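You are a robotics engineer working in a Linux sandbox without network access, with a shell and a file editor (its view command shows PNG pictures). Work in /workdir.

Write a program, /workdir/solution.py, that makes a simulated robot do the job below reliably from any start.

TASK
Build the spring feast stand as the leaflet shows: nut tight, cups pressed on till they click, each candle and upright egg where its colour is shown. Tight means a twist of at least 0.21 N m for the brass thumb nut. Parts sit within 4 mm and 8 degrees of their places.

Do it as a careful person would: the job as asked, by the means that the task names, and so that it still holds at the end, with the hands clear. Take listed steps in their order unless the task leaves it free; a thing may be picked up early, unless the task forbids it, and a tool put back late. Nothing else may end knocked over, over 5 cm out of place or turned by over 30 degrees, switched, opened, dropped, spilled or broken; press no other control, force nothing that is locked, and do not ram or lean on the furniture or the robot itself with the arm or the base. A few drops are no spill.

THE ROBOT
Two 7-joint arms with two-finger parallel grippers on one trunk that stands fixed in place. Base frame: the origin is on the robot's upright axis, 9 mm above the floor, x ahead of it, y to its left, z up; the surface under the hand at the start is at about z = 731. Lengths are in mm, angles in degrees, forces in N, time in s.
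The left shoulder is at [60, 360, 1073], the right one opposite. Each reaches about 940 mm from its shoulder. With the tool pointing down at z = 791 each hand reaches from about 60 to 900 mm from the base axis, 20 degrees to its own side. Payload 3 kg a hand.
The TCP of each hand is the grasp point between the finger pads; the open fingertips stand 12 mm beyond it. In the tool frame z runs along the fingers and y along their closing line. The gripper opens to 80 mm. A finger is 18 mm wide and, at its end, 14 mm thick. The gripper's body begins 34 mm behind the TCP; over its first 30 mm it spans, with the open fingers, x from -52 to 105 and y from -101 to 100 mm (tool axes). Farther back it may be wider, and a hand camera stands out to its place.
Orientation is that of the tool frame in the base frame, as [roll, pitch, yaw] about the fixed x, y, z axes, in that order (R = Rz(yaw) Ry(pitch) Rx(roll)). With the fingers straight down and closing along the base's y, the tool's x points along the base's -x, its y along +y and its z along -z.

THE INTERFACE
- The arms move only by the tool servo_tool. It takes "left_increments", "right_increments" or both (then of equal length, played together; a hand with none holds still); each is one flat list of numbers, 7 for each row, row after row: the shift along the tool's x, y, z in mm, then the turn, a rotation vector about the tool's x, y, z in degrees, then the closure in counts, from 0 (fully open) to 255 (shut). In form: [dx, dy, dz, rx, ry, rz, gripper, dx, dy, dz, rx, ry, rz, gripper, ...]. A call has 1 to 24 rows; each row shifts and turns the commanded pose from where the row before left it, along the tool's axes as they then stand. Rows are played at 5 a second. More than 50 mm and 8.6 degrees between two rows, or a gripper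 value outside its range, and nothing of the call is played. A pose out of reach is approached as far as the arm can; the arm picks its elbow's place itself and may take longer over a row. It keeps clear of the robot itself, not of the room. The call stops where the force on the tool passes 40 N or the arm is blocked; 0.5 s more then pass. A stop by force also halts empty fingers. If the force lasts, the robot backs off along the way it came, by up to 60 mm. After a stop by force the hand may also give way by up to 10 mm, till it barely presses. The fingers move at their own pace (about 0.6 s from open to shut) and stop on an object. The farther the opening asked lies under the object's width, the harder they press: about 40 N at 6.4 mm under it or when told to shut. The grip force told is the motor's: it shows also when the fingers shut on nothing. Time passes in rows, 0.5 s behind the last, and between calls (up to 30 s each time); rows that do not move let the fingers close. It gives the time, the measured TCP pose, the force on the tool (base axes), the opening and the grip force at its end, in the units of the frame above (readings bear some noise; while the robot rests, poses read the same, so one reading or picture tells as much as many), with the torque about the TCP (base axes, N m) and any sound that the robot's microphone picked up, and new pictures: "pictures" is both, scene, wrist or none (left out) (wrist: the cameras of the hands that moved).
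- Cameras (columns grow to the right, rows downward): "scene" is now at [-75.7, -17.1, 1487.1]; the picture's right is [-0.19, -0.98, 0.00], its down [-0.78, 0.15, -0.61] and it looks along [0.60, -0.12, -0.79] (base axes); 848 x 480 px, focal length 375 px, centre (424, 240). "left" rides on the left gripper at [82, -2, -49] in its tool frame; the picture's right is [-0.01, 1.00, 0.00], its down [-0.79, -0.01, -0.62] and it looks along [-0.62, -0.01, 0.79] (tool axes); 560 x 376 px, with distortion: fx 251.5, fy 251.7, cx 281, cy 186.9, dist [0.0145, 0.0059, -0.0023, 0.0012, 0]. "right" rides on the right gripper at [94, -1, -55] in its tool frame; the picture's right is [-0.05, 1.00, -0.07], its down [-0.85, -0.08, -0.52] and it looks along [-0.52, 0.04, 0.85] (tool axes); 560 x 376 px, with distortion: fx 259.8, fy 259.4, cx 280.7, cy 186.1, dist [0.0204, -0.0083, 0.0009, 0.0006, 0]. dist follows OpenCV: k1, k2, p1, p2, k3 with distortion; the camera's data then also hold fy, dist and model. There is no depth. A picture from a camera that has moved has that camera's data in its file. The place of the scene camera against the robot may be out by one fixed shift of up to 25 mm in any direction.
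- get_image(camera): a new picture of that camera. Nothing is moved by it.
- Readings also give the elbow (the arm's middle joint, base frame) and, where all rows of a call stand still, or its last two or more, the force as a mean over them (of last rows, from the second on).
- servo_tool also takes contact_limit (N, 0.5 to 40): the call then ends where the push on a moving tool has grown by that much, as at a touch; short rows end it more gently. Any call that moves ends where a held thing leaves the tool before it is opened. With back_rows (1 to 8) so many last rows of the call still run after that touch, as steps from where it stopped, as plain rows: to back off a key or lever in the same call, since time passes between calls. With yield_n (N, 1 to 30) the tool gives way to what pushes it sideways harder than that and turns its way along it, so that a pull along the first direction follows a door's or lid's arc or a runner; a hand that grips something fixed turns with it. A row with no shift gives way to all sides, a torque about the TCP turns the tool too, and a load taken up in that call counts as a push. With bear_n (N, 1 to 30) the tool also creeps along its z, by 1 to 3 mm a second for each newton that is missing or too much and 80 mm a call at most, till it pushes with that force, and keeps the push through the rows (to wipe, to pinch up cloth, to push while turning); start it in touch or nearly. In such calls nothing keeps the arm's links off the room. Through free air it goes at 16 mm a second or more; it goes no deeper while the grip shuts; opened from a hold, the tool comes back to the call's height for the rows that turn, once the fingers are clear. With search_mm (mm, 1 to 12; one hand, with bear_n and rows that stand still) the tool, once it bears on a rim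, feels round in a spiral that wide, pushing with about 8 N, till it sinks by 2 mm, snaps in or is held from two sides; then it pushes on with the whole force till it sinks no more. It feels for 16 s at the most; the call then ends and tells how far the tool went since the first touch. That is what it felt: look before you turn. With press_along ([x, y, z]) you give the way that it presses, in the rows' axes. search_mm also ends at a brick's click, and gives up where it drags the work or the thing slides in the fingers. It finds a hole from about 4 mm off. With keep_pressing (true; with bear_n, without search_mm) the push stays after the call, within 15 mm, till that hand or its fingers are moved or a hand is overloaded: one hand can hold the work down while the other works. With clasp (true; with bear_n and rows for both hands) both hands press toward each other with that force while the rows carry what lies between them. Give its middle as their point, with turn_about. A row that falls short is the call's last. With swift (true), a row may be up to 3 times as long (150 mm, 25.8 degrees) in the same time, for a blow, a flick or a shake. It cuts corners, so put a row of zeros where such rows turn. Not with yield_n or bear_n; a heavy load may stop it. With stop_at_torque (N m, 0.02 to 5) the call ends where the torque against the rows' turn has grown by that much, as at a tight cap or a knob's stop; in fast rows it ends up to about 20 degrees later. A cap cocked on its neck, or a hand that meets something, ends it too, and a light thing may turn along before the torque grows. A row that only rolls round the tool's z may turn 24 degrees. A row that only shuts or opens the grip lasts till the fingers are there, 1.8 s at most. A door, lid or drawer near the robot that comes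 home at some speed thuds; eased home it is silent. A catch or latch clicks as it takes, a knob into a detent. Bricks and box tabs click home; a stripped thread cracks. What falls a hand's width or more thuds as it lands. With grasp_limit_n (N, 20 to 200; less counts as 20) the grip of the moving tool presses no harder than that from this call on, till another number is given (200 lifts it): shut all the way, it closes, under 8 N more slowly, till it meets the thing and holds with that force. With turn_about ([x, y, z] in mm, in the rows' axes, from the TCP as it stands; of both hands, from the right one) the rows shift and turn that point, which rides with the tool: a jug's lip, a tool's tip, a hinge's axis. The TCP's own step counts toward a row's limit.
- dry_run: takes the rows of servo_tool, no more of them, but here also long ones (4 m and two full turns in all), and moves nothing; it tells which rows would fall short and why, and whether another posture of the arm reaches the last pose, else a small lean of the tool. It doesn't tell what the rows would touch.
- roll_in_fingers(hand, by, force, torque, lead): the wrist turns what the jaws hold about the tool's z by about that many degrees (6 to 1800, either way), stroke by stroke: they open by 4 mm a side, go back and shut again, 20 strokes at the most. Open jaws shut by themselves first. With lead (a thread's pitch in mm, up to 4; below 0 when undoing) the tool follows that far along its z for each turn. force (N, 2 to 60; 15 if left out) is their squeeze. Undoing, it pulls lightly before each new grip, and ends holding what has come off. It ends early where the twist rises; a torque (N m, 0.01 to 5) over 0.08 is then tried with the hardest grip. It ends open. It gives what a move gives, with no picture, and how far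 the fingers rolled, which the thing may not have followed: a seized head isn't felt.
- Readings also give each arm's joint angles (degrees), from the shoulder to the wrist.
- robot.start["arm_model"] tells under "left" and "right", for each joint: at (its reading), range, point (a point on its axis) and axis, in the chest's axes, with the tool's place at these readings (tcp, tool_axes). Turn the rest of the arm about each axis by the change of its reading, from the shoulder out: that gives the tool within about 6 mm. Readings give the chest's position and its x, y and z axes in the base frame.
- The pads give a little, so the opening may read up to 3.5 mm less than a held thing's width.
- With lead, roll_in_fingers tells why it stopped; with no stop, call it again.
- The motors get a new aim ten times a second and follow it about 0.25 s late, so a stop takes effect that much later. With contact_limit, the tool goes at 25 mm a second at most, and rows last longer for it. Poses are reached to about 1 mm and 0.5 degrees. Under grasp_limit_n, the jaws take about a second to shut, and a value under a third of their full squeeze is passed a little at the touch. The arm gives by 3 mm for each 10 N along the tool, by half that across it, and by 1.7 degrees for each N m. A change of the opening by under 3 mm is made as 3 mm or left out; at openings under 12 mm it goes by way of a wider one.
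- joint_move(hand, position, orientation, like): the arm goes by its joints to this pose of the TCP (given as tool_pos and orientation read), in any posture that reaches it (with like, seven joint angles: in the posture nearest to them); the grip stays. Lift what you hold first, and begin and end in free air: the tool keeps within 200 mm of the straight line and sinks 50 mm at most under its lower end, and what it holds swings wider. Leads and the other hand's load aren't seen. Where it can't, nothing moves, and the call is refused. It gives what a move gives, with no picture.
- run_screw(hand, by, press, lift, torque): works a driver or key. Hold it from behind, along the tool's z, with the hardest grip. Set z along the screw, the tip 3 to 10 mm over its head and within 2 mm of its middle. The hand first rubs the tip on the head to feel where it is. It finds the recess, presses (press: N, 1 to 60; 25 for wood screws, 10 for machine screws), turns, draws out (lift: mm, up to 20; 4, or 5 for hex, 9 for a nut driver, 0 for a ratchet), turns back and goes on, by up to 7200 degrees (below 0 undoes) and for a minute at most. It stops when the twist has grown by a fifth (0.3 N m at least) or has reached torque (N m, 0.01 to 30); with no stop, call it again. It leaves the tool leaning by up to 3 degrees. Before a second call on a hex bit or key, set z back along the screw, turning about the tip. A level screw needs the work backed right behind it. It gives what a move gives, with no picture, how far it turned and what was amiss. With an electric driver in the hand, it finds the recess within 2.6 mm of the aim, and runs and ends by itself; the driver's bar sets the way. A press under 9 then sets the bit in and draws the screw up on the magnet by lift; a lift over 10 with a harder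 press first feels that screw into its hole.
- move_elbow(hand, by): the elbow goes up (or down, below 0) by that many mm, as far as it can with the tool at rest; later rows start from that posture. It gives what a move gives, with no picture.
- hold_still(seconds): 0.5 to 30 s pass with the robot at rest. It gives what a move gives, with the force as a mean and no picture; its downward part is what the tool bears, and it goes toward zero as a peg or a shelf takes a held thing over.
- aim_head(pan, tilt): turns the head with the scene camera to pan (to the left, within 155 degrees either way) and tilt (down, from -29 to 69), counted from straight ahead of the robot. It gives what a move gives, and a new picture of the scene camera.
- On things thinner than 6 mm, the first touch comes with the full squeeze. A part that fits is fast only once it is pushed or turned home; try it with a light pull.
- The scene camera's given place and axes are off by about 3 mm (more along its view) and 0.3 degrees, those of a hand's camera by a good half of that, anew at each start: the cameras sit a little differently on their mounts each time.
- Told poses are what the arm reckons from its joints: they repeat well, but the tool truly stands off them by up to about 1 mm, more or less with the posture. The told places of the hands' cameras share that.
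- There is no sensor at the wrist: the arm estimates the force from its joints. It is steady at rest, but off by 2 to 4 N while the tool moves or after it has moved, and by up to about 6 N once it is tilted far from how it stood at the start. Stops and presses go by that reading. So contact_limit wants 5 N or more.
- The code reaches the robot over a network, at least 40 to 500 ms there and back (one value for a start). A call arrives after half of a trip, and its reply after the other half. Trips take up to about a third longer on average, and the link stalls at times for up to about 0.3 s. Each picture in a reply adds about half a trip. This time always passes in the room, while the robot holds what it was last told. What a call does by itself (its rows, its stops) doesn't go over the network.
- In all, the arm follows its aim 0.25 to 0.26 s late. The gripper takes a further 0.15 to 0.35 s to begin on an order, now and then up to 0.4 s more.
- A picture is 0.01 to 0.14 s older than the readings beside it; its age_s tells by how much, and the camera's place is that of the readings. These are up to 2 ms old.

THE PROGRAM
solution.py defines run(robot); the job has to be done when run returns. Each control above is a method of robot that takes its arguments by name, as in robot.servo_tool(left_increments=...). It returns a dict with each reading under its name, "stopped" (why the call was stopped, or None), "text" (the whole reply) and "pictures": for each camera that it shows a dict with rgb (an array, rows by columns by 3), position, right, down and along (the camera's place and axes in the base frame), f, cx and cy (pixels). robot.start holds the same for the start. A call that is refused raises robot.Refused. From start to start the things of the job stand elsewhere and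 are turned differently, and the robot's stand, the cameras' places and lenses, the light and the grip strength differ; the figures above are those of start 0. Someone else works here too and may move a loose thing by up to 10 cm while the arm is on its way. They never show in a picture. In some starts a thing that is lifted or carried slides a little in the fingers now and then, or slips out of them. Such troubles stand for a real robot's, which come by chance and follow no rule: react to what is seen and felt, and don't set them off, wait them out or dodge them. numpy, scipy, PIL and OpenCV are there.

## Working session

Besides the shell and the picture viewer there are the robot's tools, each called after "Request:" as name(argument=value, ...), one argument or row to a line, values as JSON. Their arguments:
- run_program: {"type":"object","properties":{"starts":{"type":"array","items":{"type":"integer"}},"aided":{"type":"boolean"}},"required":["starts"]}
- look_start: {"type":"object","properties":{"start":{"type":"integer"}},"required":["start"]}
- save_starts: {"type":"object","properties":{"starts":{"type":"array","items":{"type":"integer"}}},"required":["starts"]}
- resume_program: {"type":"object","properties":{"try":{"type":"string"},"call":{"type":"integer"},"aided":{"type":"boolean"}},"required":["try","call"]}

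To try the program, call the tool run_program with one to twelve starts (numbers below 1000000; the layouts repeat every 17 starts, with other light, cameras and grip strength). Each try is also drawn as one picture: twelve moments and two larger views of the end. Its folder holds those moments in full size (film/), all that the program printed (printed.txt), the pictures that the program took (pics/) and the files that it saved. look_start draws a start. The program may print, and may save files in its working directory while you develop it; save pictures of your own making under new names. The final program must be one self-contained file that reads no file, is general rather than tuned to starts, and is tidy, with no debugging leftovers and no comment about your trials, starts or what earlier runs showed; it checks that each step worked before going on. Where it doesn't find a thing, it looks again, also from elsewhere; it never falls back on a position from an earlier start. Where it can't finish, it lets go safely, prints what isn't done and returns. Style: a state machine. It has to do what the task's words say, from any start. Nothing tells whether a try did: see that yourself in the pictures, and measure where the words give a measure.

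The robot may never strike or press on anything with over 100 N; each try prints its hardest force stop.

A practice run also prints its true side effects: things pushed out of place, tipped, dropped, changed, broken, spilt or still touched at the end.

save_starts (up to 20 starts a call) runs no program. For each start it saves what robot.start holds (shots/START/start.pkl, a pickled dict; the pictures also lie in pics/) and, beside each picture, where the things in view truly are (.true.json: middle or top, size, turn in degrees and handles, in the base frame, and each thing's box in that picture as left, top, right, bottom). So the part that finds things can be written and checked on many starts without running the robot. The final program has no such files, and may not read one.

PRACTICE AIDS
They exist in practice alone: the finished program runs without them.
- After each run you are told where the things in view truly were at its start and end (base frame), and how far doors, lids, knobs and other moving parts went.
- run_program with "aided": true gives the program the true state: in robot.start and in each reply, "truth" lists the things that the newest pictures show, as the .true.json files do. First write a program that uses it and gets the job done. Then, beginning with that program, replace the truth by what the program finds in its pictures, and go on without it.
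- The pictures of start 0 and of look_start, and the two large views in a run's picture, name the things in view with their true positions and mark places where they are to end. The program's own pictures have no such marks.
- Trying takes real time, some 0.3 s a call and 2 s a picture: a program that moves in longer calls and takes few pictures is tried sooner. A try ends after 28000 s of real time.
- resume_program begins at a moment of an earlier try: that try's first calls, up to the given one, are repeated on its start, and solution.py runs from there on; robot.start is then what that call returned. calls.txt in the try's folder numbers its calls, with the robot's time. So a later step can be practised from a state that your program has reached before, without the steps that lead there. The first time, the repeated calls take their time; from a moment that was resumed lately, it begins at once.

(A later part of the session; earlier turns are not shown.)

```bash
cd /workdir && grep -v '^   #' runs/015_start13/log.txt | cut -c1-140 | grep -v -e ^CHOOSE -e ^RELEASE -e ^VERIFY -e ^PICK -e ^INSERT; grep -A22 '^PICK hub' runs/015_start13/log.txt | grep '#' | cut -c1-200
```

```text
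SURVEY  #0 t0
READ_LEAFLET  #20 t33
  fit0 r34 [23] d (1.0 1.3 2.3) rot (-1.2 0.1 0.0) sup 0.94 len 277
  fit1 r34 [23] d (1.0 1.3 2.3) rot (-1.2 0.1 0.0) sup 0.94 len 277
  fit2 r139 [25, 27, 29] d (-0.2 -0.2 -0.6) rot (-0.0 -0.0 -0.0) sup 0.94 len 5276
  stand (550.4 -120.5 745.5) yaw -6.7 scale 1.0174 ['red', 'blue', 'green', 'yellow', 'blue', 'green', 'yellow', 'red'] 21
LOCATE red egg #29 t50
  = red egg (490.3 -609.3 770.1) tilt 0.0 q 0.43 err(0.3 -0.3 0.1) truetilt 0 dyaw 0 | cost 11 lean 0 spin 19
!! pick (red egg): no free way for the hand
RECOVER red egg #35 t63
LOCATE red egg #37 t64
  = red egg (489.8 -609.5 770.1) tilt 0.0 q 0.45 err(-0.2 -0.5 0.1) truetilt 0 dyaw 0 | cost 13 lean 0 spin 33
  fit3 r27 [45] d (-0.0 -0.2 -0.0) rot (0.1 -0.8 -0.4) sup 0.46 len 371
ALIGN red egg #48 t83
  fit4 r140 [51, 53] d (-0.3 0.1 -0.0) rot (-0.0 0.0 0.0) sup 0.95 len 2972
  fit5 r27 [53] d (0.1 -1.7 0.0) rot (0.0 -0.5 0.0) sup 0.32 len 521
  = red egg (564.9 -66.7 901.3) tilt 0.3 q 0.45 err(1.9 0.3 -0.7) truetilt 3 dyaw 0 | cost 22 lean 0 spin -114
  fit6 r140 [59] d (0.0 0.1 -0.0) rot (0.0 0.0 -0.0) sup 0.79 len 1472
  fit7 r27 [59] d (0.0 -0.2 0.0) rot (0.0 -0.4 -0.1) sup 0.49 len 390
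  = red egg (617.9 -66.6 775.7) tilt 0.4 q 0.45 err(-0.1 0.4 -1.3) truetilt 3 dyaw -0 | cost 22 lean 0 spin -114
LOCATE blue egg #59 t106
  = blue egg (308.4 -497.5 768.8) tilt 0.0 q 0.53 err(0.4 -0.5 -1.2) truetilt 0 dyaw 0 | cost 27 lean 12 spin -18
  fit8 r27 [68] d (0.4 -0.1 -0.0) rot (-0.3 0.0 -0.7) sup 0.50 len 310
ALIGN blue egg #71 t128
  fit9 r140 [74, 76] d (0.2 0.7 -0.0) rot (-0.0 0.0 0.1) sup 0.94 len 2984
  fit10 r27 [76] d (-0.2 -0.7 -0.0) rot (0.0 -0.5 -0.0) sup 0.42 len 518
  = blue egg (523.1 -2.0 908.9) tilt 0.3 q 0.53 err(-0.9 0.0 -2.1) truetilt 0 dyaw 0 | cost 26 lean 12 spin 169
  fit11 r140 [84] d (0.1 -0.0 -0.0) rot (-0.0 -0.0 -0.2) sup 0.83 len 1324
  fit12 r27 [84] d (0.6 0.3 0.0) rot (-0.6 -0.2 -0.1) sup 0.53 len 363
  = blue egg (496.8 -52.7 775.7) tilt 0.7 q 0.53 err(-0.2 0.3 -1.3) truetilt 0 dyaw 0 | cost 26 lean 12 spin 169
LOCATE green egg #84 t154
  = green egg (503.2 -388.6 781.5) tilt 0.0 q 0.49 err(0.2 -0.6 0.5) truetilt 0 dyaw 0 | cost 9 lean 0 spin 45
  fit13 r27 [92] d (0.0 0.0 -0.0) rot (0.3 -0.6 -0.2) sup 0.49 len 388
ALIGN green egg #95 t175
  fit14 r140 [97, 99] d (0.2 -0.6 -0.0) rot (0.0 -0.0 0.1) sup 0.90 len 2584
  fit15 r27 [99] d (1.2 -0.4 0.0) rot (-0.0 -0.1 -0.0) sup 0.31 len 534
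  = green egg (493.7 -103.6 901.5) tilt 0.0 q 0.49 err(-0.3 0.4 0.5) truetilt 0 dyaw 0 | cost 13 lean 0 spin 30
  fit16 r140 [111] d (0.2 -0.1 -0.0) rot (-0.0 -0.0 0.1) sup 0.66 len 1032
  fit17 r27 [111] d (-0.6 -0.4 -0.0) rot (0.3 -0.5 0.1) sup 0.32 len 382
  = green egg (482.5 -174.1 775.7) tilt 0.6 q 0.49 err(-0.5 -0.1 -1.3) truetilt 3 dyaw -0 | cost 13 lean 0 spin 30
LOCATE yellow egg #111 t202
  = yellow egg (507.9 -456.6 781.1) tilt 0.0 q 0.75 err(-0.1 0.4 0.1) truetilt 0 dyaw 0 | cost 17 lean 0 spin -48
  fit18 r27 [118] d (0.5 0.4 -0.0) rot (-0.2 -0.5 -0.5) sup 0.69 len 253
ALIGN yellow egg #121 t220
  fit19 r140 [123, 125] d (-0.1 -0.3 -0.0) rot (0.0 0.0 -0.1) sup 0.90 len 1976
  fit20 r27 [125] d (-0.3 -0.3 -0.0) rot (0.0 0.0 0.0) sup 0.36 len 288
  = yellow egg (654.1 -136.1 902.6) tilt 0.2 q 0.75 err(0.1 0.9 -0.4) truetilt 0 dyaw 0 | cost 16 lean 0 spin -5
  fit21 r140 [131] d (-0.4 0.1 -0.0) rot (0.0 0.0 -1.7) sup 0.72 len 832
  fit22 r27 [131] d (1.5 -0.2 0.0) rot (0.0 0.9 -0.2) sup 0.45 len 221
  = yellow egg (603.2 -188.2 775.7) tilt 0.9 q 0.75 err(-0.8 -0.2 -1.3) truetilt 0 dyaw 0 | cost 16 lean 0 spin -5
LOCATE hub #131 t237
  = hub (422.5 199.5 762.8) tilt 0.0 q 0.87 err(0.5 -0.5 -0.2) truetilt 0 dyaw 0 | cost 15 lean 0 spin 17
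  fit23 r38 [140] d (-0.4 0.2 0.0) rot (-0.0 -0.1 0.0) sup 0.87 len 794
ALIGN hub #143 t258
  fit24 r140 [145, 147] d (0.7 -0.0 0.0) rot (-0.0 -0.0 -0.3) sup 0.79 len 1664
  fit25 r31 [145, 147] d (-0.1 0.2 -0.0) rot (-0.0 0.0 -0.0) sup 0.69 len 480
  fit26 r38 [147] d (0.3 0.9 0.0) rot (0.1 0.3 -0.2) sup 0.84 len 886
  = hub (542.6 -176.1 930.0) tilt 0.3 q 0.87 err(-0.4 -1.1 0.0) truetilt 0 dyaw -0 | cost 27 lean 0 spin -9
  fit27 r140 [160] d (-0.2 0.1 0.0) rot (-0.0 -0.0 -0.0) sup 0.76 len 904
  fit28 r38 [160] d (-0.4 -0.0 -0.0) rot (-0.0 -0.1 -0.1) sup 0.83 len 653
  = hub (550.5 -120.4 839.4) tilt 0.1 q 0.87 err(-0.5 0.6 -0.6) truetilt 0 dyaw 0 | cost 27 lean 0 spin -9
LOCATE arm #160 t315
  = arm (681.4 212.8 767.7) tilt 6.6 q 0.92 err(0.4 -0.2 0.7) truetilt 6 dyaw 0 | cost 22 lean 7 spin 75
  fit29 r48 [167] d (0.1 0.3 -0.2) rot (-0.2 0.2 0.1) sup 0.96 len 652
ALIGN arm #170 t332
  fit30 r140 [172, 174] d (0.0 -0.1 0.0) rot (-0.0 -0.0 -0.1) sup 0.86 len 1404
  fit31 r38 [172, 174] d (0.2 0.0 -0.1) rot (-0.0 -0.0 0.0) sup 0.86 len 1183
  fit32 r48 [174] d (0.1 0.6 0.0) rot (-0.1 0.2 -0.1) sup 0.73 len 676
  = arm (490.5 -167.9 896.3) tilt 0.2 q 0.92 err(-0.5 -0.9 0.3) truetilt 1 dyaw -0 | cost 32 lean 0 spin -9
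  fit33 r140 [180] d (-0.0 0.1 0.0) rot (-0.0 0.0 0.4) sup 0.78 len 928
  fit34 r48 [180] d (1.9 0.2 -0.0) rot (-0.1 2.8 0.5) sup 0.97 len 268
  = arm (491.2 -112.2 847.7) tilt 2.8 q 0.92 err(-0.8 -0.2 1.7) truetilt 4 dyaw 0 | cost 32 lean 0 spin -9
LOCATE arm #180 t354
  = arm (547.0 140.2 767.0) tilt 6.8 q 0.87 err(-0.0 0.2 -0.0) truetilt 6 dyaw -0 | cost 22 lean 7 spin -67
  fit35 r48 [187] d (-0.3 0.5 -0.7) rot (0.6 0.9 0.0) sup 0.93 len 652
ALIGN arm #190 t369
  fit36 r140 [192, 194] d (-0.7 0.2 0.0) rot (-0.0 0.0 -0.3) sup 0.79 len 1616
  fit37 r38 [192, 194] d (0.3 -0.2 0.0) rot (-0.0 -0.0 0.6) sup 0.66 len 1015
  fit38 r48 [194] d (1.0 -0.6 0.1) rot (0.2 0.5 0.4) sup 0.78 len 720
  = arm (614.9 -77.1 898.8) tilt 0.0 q 0.87 err(-0.1 -1.1 -0.2) truetilt 0 dyaw 0 | cost 40 lean 1 spin -98
  fit39 r140 [201] d (-0.1 -0.4 0.0) rot (0.0 0.0 0.4) sup 0.70 len 900
  fit40 r48 [201] d (1.9 -0.0 -0.0) rot (-0.4 2.9 2.5) sup 0.97 len 248
  = arm (557.2 -60.7 847.6) tilt 3.0 q 0.87 err(0.2 0.3 0.6) truetilt 5 dyaw 1 | cost 40 lean 1 spin -98
LOCATE arm #201 t393
  = arm (625.8 391.1 758.1) tilt 6.6 q 0.87 err(-0.2 0.1 0.1) truetilt 6 dyaw -0 | cost 22 lean 7 spin -6
  fit41 r48 [208] d (-0.2 -0.1 -0.1) rot (-0.1 0.2 0.1) sup 0.97 len 660
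ALIGN arm #211 t410
  fit42 r140 [214, 216] d (-0.2 1.2 0.0) rot (0.0 0.0 2.0) sup 0.79 len 1144
  fit43 r38 [214, 216] d (-0.1 0.0 0.0) rot (-0.0 -0.0 -2.3) sup 0.53 len 1033
  fit44 r48 [216] d (0.4 0.5 0.1) rot (0.2 0.6 0.2) sup 0.82 len 716
  = arm (549.1 -175.7 923.7) tilt 0.4 q 0.87 err(0.1 1.3 -0.3) truetilt 1 dyaw 0 | cost 43 lean 1 spin 171
  fit45 r140 [222] d (0.4 -0.0 0.0) rot (0.0 -0.0 1.4) sup 0.74 len 820
  fit46 r48 [222] d (0.9 -1.3 -0.0) rot (-1.0 0.5 -1.6) sup 0.99 len 272
  = arm (609.4 -127.0 849.4) tilt 1.1 q 0.87 err(0.4 0.0 0.4) truetilt 3 dyaw 1 | cost 43 lean 1 spin 171
LOCATE arm #222 t436
  = arm (625.0 251.9 767.5) tilt 6.8 q 0.88 err(0.0 -0.1 0.5) truetilt 6 dyaw 0 | cost 26 lean 7 spin -148
  fit47 r48 [231] d (-0.4 0.4 0.1) rot (0.2 -0.0 0.0) sup 0.92 len 455
ALIGN arm #234 t458
  fit48 r140 [236, 238] d (-0.4 -0.8 -0.0) rot (0.0 0.0 -1.6) sup 0.76 len 1076
  fit49 r38 [236, 238] d (0.2 0.5 0.0) rot (-0.0 -0.0 1.0) sup 0.63 len 915
  fit50 r48 [238] d (-0.2 0.3 0.0) rot (0.1 -0.1 -0.2) sup 0.89 len 235
  = arm (603.8 -186.9 946.9) tilt 19.9 q 0.88 err(-0.2 0.1 -0.1) truetilt 20 dyaw 0 | cost 42 lean 0 spin -96
  fit51 r140 [244] d (0.2 -0.2 0.0) rot (0.0 0.0 -0.3) sup 0.75 len 788
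  fit52 r48 [244] d (-0.6 0.4 -0.0) rot (-0.1 1.4 0.5) sup 0.84 len 310
  = arm (544.2 -178.1 848.8) tilt 1.4 q 0.88 err(0.2 0.9 0.8) truetilt 1 dyaw -0 | cost 42 lean 0 spin -96
!! Not done: dish, nut, cup, cup, cup, cup, pot, blue candle, green candle, yellow candle, red candle
PICK hub #137 t245
   #138 l servo 1 (461.9 139.9 869.8) F(-1 0 -1) M -0.06 w 69.9 j3 -4 j7 28 
   #139 l servo 7 (422.7 200.4 801.1) F(-3 0 0) M 0.02 w 69.9 j3 -5 j7 37 
   #140 pic
   #141 l servo 13 contac=9.0 (422.7 200.3 769.9) F(-1 -1 -2) M -0.02 w 69.9 j3 -3 j7 37 
   #142 l servo 1 grasp_=40 (422.6 200.3 770.0) F(-1 -1 -2) M -0.03 w 52.2 j3 -3 j7 37 
   #143 l servo 6 (422.2 200.3 810.4) F(-2 -2 -2) M -0.11 w 52.2 j3 -6 j7 39 
ALIGN hub #143 t258
   #144 l servo 12 (558.1 -66.3 937.7) F(-2 -0 -4) M -0.07 w 52.2 j3 -0 j7 33 
   #145 pic
   #146 l servo 5 (543.1 -175.4 937.2) F(-2 0 -3) M -0.06 w 52.2 j3 2 j7 40 
   #147 pic
INSERT hub #147 t273
   #148 l servo 4 (552.4 -120.2 914.7) F(-2 -0 -3) M -0.09 w 52.2 j3 1 j7 36 
   #149 l servo 3 (551.6 -120.9 900.0) F(-3 -0 -1) M 0.09 w 52.2 j3 1 j7 37 
   #150 l servo 23 contac=6.5 (551.4 -120.8 862.9) F(-4 1 -1) M -0.1 w 52.2 j3 1 j7 37 {'stopped': 'stopped in row 18 (left hand): the force on the to'}
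   #151 l servo 2 (552.1 -120.3 868.0) F(-2 -2 -1) M -0.15 w 52.2 j3 1 j7 37 
   #152 l servo 1 (553.3 -120.8 867.9) F(-2 -2 -2) M -0.07 w 52.2 j3 1 j7 36 
```

```bash
cd /workdir && ls && wc -l src/*.py dev/*.py && cat mk
```

```text
__pycache__
dev
mk
pics
runs
shots
solution.py
src
start0
v
   108 src/a_geometry.py
   243 src/b_shapes.py
   297 src/c_vision.py
   165 src/d_robot.py
   314 src/e_scene.py
   278 src/f_plan.py
   439 src/g_job.py
   100 dev/ba.py
    86 dev/base.py
    38 dev/e1.py
    16 dev/e2.py
    36 dev/e3.py
    31 dev/e4.py
    80 dev/e5.py
    57 dev/e6.py
    25 dev/e7.py
    30 dev/e7b.py
    13 dev/e8.py
    78 dev/hook.py
    41 dev/lib.py
    18 dev/mont.py
    37 dev/mosaic.py
    23 dev/t1.py
    11 dev/t2.py
     9 dev/t3.py
    21 dev/t4.py
    12 dev/t5.py
    15 dev/t6.py
    20 dev/t7.py
  2641 total
#!/bin/bash
# ./mk final | ./mk [extra python line]
cd /workdir
if [ "$1" = final ]; then cat src/*.py > solution.py; else cat src/*.py dev/hook.py > solution.py; echo "$1" >> solution.py; fi
python3 -m py_compile solution.py
```

```bash
cd /workdir && cat src/a_geometry.py src/b_shapes.py
```

```text
"""Builds the spring feast stand that the leaflet shows.

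Every part has a geometric model, which is fitted to pictures from the hand cameras.
Grasps and paths are planned against the fitted scene, and a state machine takes the
leaflet's steps in order, checking each by sight and touch. Units: mm, degrees, N.
"""
import itertools
import math
from dataclasses import dataclass, replace
from enum import Enum, auto
from functools import cached_property, lru_cache

import cv2
import numpy as np
from scipy.optimize import least_squares, minimize
from scipy.spatial import ConvexHull, cKDTree
from scipy.spatial.transform import Rotation

# ---------------------------------------------------------------- geometry

X, Y, Z = np.eye(3)
ORIGIN = np.zeros(3)
norm = np.linalg.norm


def vec(*values):
    return np.array(values, float)


def unit(v):
    return v / np.maximum(norm(v, axis=-1, keepdims=True), 1e-12)


def turn(axis, degrees=1.0):
    """The rotation matrix of the rotation vector axis * degrees."""
    return cv2.Rodrigues(np.radians(np.asarray(axis, float) * degrees))[0]


def turn_vector(R):
    return Rotation.from_matrix(R).as_rotvec(degrees=True)


def angle(a, b):
    return math.degrees(math.acos(np.clip(unit(a) @ unit(b), -1, 1)))


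def swing(a, b):
    """The shortest rotation vector that takes direction a to direction b."""
    return unit(np.cross(a, b) + 1e-9 * X) * angle(a, b)


def heading(v):
    return math.degrees(math.atan2(v[1], v[0]))


def wrap(degrees, period=360):
    return (degrees + period / 2) % period - period / 2


def flat(v):
    return v * vec(1, 1, 0)


def ramp(x, zero, one):
    return np.clip((x - zero) / (one - zero), 0, 1)


class Pose:
    """A rigid transform. Calling it maps points; @ chains two of them."""

    def __init__(self, p=ORIGIN, R=np.eye(3)):
        self.p, self.R = np.array(p, float), np.array(R, float)

    def __call__(self, points):
        return np.asarray(points, float) @ self.R.T + self.p

    def __matmul__(self, other):
        return Pose(self(other.p), self.R @ other.R)

    @property
    def inverse(self):
        return Pose(-self.p @ self.R, self.R.T)

    @property
    def tilt(self):
        return angle(self.R[:, 2], Z)

    @property
    def yaw(self):
        return heading(self.R[:, 0])

    def local(self, points):
        return (points - self.p) @ self.R

    def shifted(self, by):
        return Pose(self.p + by, self.R)

    def turned(self, R, about):
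        return Pose(about + R @ (self.p - about), R @ self.R)


def level(p, yaw=0.0):
    return Pose(p, turn(Z, yaw))


DOWN = np.diag([-1.0, 1.0, -1.0])


# ---------------------------------------------------------------- shapes


class Solid:
    """A convex body of one colour."""

    def __init__(self, vertices, colour):
        self.vertices, self.colour = np.asarray(vertices, float), colour
        self.centre = (self.vertices.min(0) + self.vertices.max(0)) / 2
        self.radius = norm(self.vertices - self.centre, axis=1).max()

    @cached_property
    def hull(self):
        return ConvexHull(self.vertices)

    @cached_property
    def planes(self):
        return np.unique(self.hull.equations.round(4), axis=0)

    def entry(self, eye, rays, margin=0.0):
        """How far along each ray from the eye the body begins (inf where it is missed)."""
        depth = np.full(len(rays), np.inf)
        way = self.centre - eye
        near = way @ way - np.maximum(rays @ way, 0) ** 2 < (self.radius + margin) ** 2
        if near.any():
            slope = rays[near] @ self.planes[:, :3].T + 1e-12
            t = (margin - self.planes[:, 3] - self.planes[:, :3] @ eye) / slope
            first, last = np.where(slope < 0, t, 0).max(1), np.where(slope > 0, t, np.inf).min(1)
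            depth[near] = np.where(first < last, first, np.inf)
        return depth

    def surface(self, spacing):
        """Points all over the body's faces."""
        points = []
        for face in self.vertices[self.hull.simplices]:
            sides = norm(np.roll(face, 1, 0) - np.roll(face, -1, 0), axis=1)
            a, b, c = np.roll(face, -sides.argmin(), 0)
            u, v = (np.linspace(0, 1, math.ceil(s / spacing) + 1) for s in (sides.max(), sides.min()))
            points.append((a + u[:, None, None] * (b + v[:, None] * (c - b) - a)).reshape(-1, 3))
        return thin(np.vstack(points), spacing / 2)


def thin(points, cell):
    return points[np.unique(np.round(points / cell), axis=0, return_index=True)[1]]


@dataclass
class Mark:
    """A closed edge drawn on a surface; it has the colour on its left, seen against facing."""
    points: np.ndarray
    facing: np.ndarray
    colour: str


def circle(radius, z, n=32, at=ORIGIN):
    a = np.arange(n) * 2 * np.pi / n
    radius *= 1 + (np.pi / n) ** 2 / 4
    return np.column_stack([radius * np.cos(a), radius * np.sin(a), np.full(n, float(z))]) + at


def rectangle(x0, x1, y0, y1, z):
    return vec([x0, y0, z], [x1, y0, z], [x1, y1, z], [x0, y1, z])


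def lathe(profile, colour, n=32, at=ORIGIN):
    return Solid(np.vstack([circle(r, z, n, at) for r, z in profile]), colour)


def wall(profile, colour, n, at=ORIGIN):
    """A ring with this cross-section, as n convex segments."""
    rings = np.array([circle(r, z, n, at) for r, z in profile])
    return [Solid(np.vstack([rings[:, i - 1], rings[:, i]]), colour) for i in range(n)]


def block(x0, x1, y0, y1, z0, z1, colour):
    return Solid(np.vstack([rectangle(x0, x1, y0, y1, z) for z in (z0, z1)]), colour)


def prism(outline, thickness, colour):
    return Solid([(x, side * thickness / 2, z) for x, z in outline for side in (-1, 1)], colour)


def patch(points, colour, facing=Z):
    points = points if facing[2] > 0 else points[::-1]
    return Mark(points, np.tile(facing, (len(points), 1)), colour)


def band(lower, upper, colour):
    rings = circle(*lower), circle(*upper)[::-1]
    return [Mark(ring, unit(flat(ring)), colour) for ring in rings]


class Shape:
    """A thing's model: outline solids as it is seen, bulk solids as it takes up room."""

    def __init__(self, outline, marks=(), bulk=None, spacing=3.0):
        self.outline, self.marks, self.bulk, self.spacing = outline, marks, bulk or outline, spacing
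        self.vertices = np.vstack([s.vertices for s in self.bulk])
        self.centre = (self.vertices.min(0) + self.vertices.max(0)) / 2
        self.radius = norm(self.vertices - self.centre, axis=1).max()

    def scaled(self, scale):
        outline, bulk = ([Solid(s.vertices * scale, s.colour) for s in solids]
                         for solids in (self.outline, self.bulk))
        marks = [Mark(m.points * scale, m.facing, m.colour) for m in self.marks]
        return Shape(outline, marks, bulk, self.spacing)

    @cached_property
    def cloud(self):
        return np.vstack([s.surface(self.spacing) for s in self.bulk])

    @cached_property
    def core(self):
        """A few points spread through the coloured parts, a little under their surface."""
        points = np.vstack([s.centre + 0.75 * (s.surface(self.spacing) - s.centre)
                            for s in self.outline if s.colour != "white"])
        return points[np.random.default_rng(0).permutation(len(points))[:60]]

    @cached_property
    def colours(self):
        return sorted({s.colour for s in self.outline} - {"white"})

    def contains(self, points, margin=0.0):
        return np.any([(points @ s.planes[:, :3].T + s.planes[:, 3]).max(-1) < margin for s in self.bulk], axis=0)


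# Nominal sizes; the whole set shares one scale, which is measured on the stand.
TRAY_RADIUS, TRAY_RIM, TRAY_FLOOR = 124.1, 14.4, 4.0
RING_CIRCLE, RING_TOP, EGG_SEAT = 84.7, 16.4, 4.0
STAR_CIRCLE = 90.0
FLANGE_TOP, ROD_TOP, ROD_RADIUS = 82.4, 129.6, 3.8
HUB_HALF, HUB_HEIGHT, SOCKET_CIRCLE = 25.5, 20.0, 17.1
ARM_THICKNESS, ARM_TOP, TENON_LENGTH, ARM_REACH, DISC_TOP, PEG_TOP = 5.0, 9.0, 18.0, 76.2, 12.4, 18.3
DISH_HEIGHT, DISH_FLOOR, DISH_RADIUS = 27.7, 14.8, 46.2
NUT_HEIGHT, NUT_BOSS, NUT_RADIUS = 13.4, 3.6, 14.0
CUP_HEIGHT, CUP_FLOOR, CUP_RADIUS = 29.9, 10.0, 9.8
POT_HEIGHT, POT_RADIUS = 86.8, 26.2
CANDLE_HEIGHT, CANDLE_RADIUS = 84.0, 9.8
EGG_HEIGHT, EGG_RADIUS, EGG_WAIST = 51.5, 19.2, 23.0
QUARTERS = [turn(Z, 90 * k) for k in range(4)]
RING_PLACES = [turn(Z, 45 + 90 * k) @ (RING_CIRCLE * X) for k in range(4)]
COLOURS = ("red", "green", "blue", "yellow")


def post_shape():
    return Shape([lathe([(12.5, 73), (16.7, 78.3), (16.7, FLANGE_TOP)], "brass"),
                  block(-5.9, 5.9, -5.9, 5.9, FLANGE_TOP, 99, "brass"),
                  lathe([(ROD_RADIUS, 99), (ROD_RADIUS, ROD_TOP)], "brass", 16)])


def stand_shape():
    """The stand's x axis points from the white star through the post."""
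    post = post_shape().outline
    stem = [lathe([(31, TRAY_FLOOR), (10, 19)], "brass", 16), lathe([(10, 19), (16, 43), (9, 73)], "brass", 16)]
    tray = [lathe([(121, 0), (TRAY_RADIUS, TRAY_RIM - 1), (TRAY_RADIUS, TRAY_RIM)], "copper", 96)]
    bulk = [lathe([(121, 0), (121, TRAY_FLOOR)], "copper")] + post + stem
    bulk += wall([(117, TRAY_FLOOR), (121, 0), (TRAY_RADIUS, TRAY_RIM), (121, TRAY_RIM)], "copper", 32)
    marks = [patch(circle(10.5, TRAY_FLOOR, 16, -STAR_CIRCLE * X), "white")]
    for at in RING_PLACES:
        bulk += wall([(11, TRAY_FLOOR), (14, TRAY_FLOOR), (20.2, RING_TOP), (17.7, RING_TOP)], "brass", 10, at)
        marks += [patch(circle(20.2, RING_TOP, 32, at), "light"), patch(circle(17.7, RING_TOP, 32, at), "dark")]
    return Shape(tray + post, marks, bulk, 5.0)


def egg_shape(colour):
    profile = [(6.8, 0), (8.9, 1.5), (12.4, 4), (15.5, 8), (17.8, 13), (18.8, 18), (EGG_RADIUS, EGG_WAIST),
               (18.8, 28), (17.6, 33), (15.5, 38), (13, 43), (9.5, 47), (5.8, 49.8), (2, EGG_HEIGHT)]
    marks = [] if colour == "yellow" else band((19.3, 24.6), (18.8, 30.2), "light")
    return Shape([lathe(profile, colour, 24)], marks)


def hub_shape():
    holes = [rectangle(-6.4, 6.4, -6.4, 6.4, 0)]
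    holes += [rectangle(SOCKET_CIRCLE - 4.2, SOCKET_CIRCLE + 4.2, -2.9, 2.9, 0) @ R.T for R in QUARTERS]
    marks = [patch(hole + HUB_HEIGHT * Z, "dark") for hole in holes] + [patch(hole, "dark", -Z) for hole in holes]
    return Shape([block(-HUB_HALF, HUB_HALF, -HUB_HALF, HUB_HALF, 0, HUB_HEIGHT, "walnut")], marks)


def arm_shape():
    """The origin is where the tenon leaves the hub; x runs out to the peg."""
    upper = [(-4.05, ARM_TOP), (15.8, ARM_TOP), (35.2, -3.55), (54.9, -3.55), (69.3, 5.1), (80.3, 5.1)]
    lower = [(-4.05, 0), (15.6, 0), (35.2, -12.5), (55, -12.5), (69.8, -3.5), (80.3, -3.5)]
    bar = [prism(upper[i:i + 2] + lower[i:i + 2], ARM_THICKNESS, "brass") for i in range(5)]
    tenon = [(side * x, z) for x, z in ((4.05, 0), (4.05, 2.5 - TENON_LENGTH), (2.75, -TENON_LENGTH)) for side in (-1, 1)]
    at = ARM_REACH * X
    head = [lathe([(4, 3.7), (8.7, 9.1), (8.7, DISC_TOP)], "brass", 24, at),
            lathe([(3.1, DISC_TOP), (3.1, PEG_TOP - 2), (1.8, PEG_TOP)], "brass", 12, at)]
    return Shape(bar + [prism(tenon, ARM_THICKNESS, "brass")] + head)


def dish_shape():
    boss = lathe([(11, 0), (11, 12)], "copper", 16)
    bulk = [boss, lathe([(43, 11), (43, DISH_FLOOR - 0.5)], "copper")]
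    bulk += wall([(40.5, DISH_FLOOR), (43, 11), (DISH_RADIUS, DISH_HEIGHT), (43.2, DISH_HEIGHT)], "copper", 20)
    marks = [patch(circle(4.1, DISH_FLOOR, 16), "dark"), patch(circle(43.2, DISH_HEIGHT, 48), "dark")]
    return Shape([boss, lathe([(43, 11), (DISH_RADIUS, DISH_HEIGHT)], "copper", 48)], marks, bulk)


def nut_shape():
    marks = [patch(circle(4.25, NUT_HEIGHT, 16), "dark"), patch(circle(4.25, 0, 16), "dark", -Z)]
    return Shape([lathe([(NUT_RADIUS, NUT_BOSS), (NUT_RADIUS, NUT_HEIGHT)], "brass"),
                  lathe([(8, 0), (8, NUT_BOSS)], "brass", 16)], marks)


def cup_shape():
    return Shape([lathe([(CUP_RADIUS, 0), (CUP_RADIUS, CUP_HEIGHT)], "brass"),
                  lathe([(CUP_RADIUS, 7.5), (18.55, 10), (18.55, 11.4)], "brass")],
                 [patch(circle(7.5, CUP_HEIGHT), "dark")])


def pot_shape():
    return Shape([lathe([(24.7, 0), (27, 18), (27.5, 37.5)], "white"),
                  lathe([(POT_RADIUS, 37.5), (POT_RADIUS, 53.5)], "green"),
                  lathe([(POT_RADIUS, 53.5), (POT_RADIUS, 66.5)], "red"),
                  lathe([(POT_RADIUS, 66.5), (POT_RADIUS, POT_HEIGHT)], "green")],
                 band((POT_RADIUS, 53.5), (POT_RADIUS, 66.5), "red"))


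def candle_shape(colour):
    return Shape([lathe([(4.7, 0), (5.9, 1.5), (5.9, 21.9)], colour, 24),
                  lathe([(5.9, 21.9), (CANDLE_RADIUS, 25.9), (CANDLE_RADIUS, 76.5), (1.5, CANDLE_HEIGHT)], colour, 24)])


BUILDERS = {"stand": stand_shape, "post": post_shape, "egg": egg_shape, "hub": hub_shape, "arm": arm_shape,
            "dish": dish_shape, "nut": nut_shape, "cup": cup_shape, "pot": pot_shape, "candle": candle_shape}


@lru_cache(maxsize=None)
def shape_of(kind, colour=None, scale=1.0):
    return (BUILDERS[kind](colour) if colour else BUILDERS[kind]()).scaled(scale)


@lru_cache(maxsize=None)
def fingers_shape(opening):
    """The palm and both fingers in the tool's frame."""
    solids = [block(-21, 21, -102, 102, -45, -33, "finger")]
    for side in (-1, 1):
        for section, half in (([(0, 12), (14, 12), (14, -6.5), (0, -6.5)], 9),
                              ([(8, -6.5), (14, -6.5), (26, -27), (26, -36), (8, -36)], 10.5)):
            solids.append(Solid([(x, side * (opening / 2 + y), z) for y, z in section for x in (-half, half)], "finger"))
    return Shape(solids)
```

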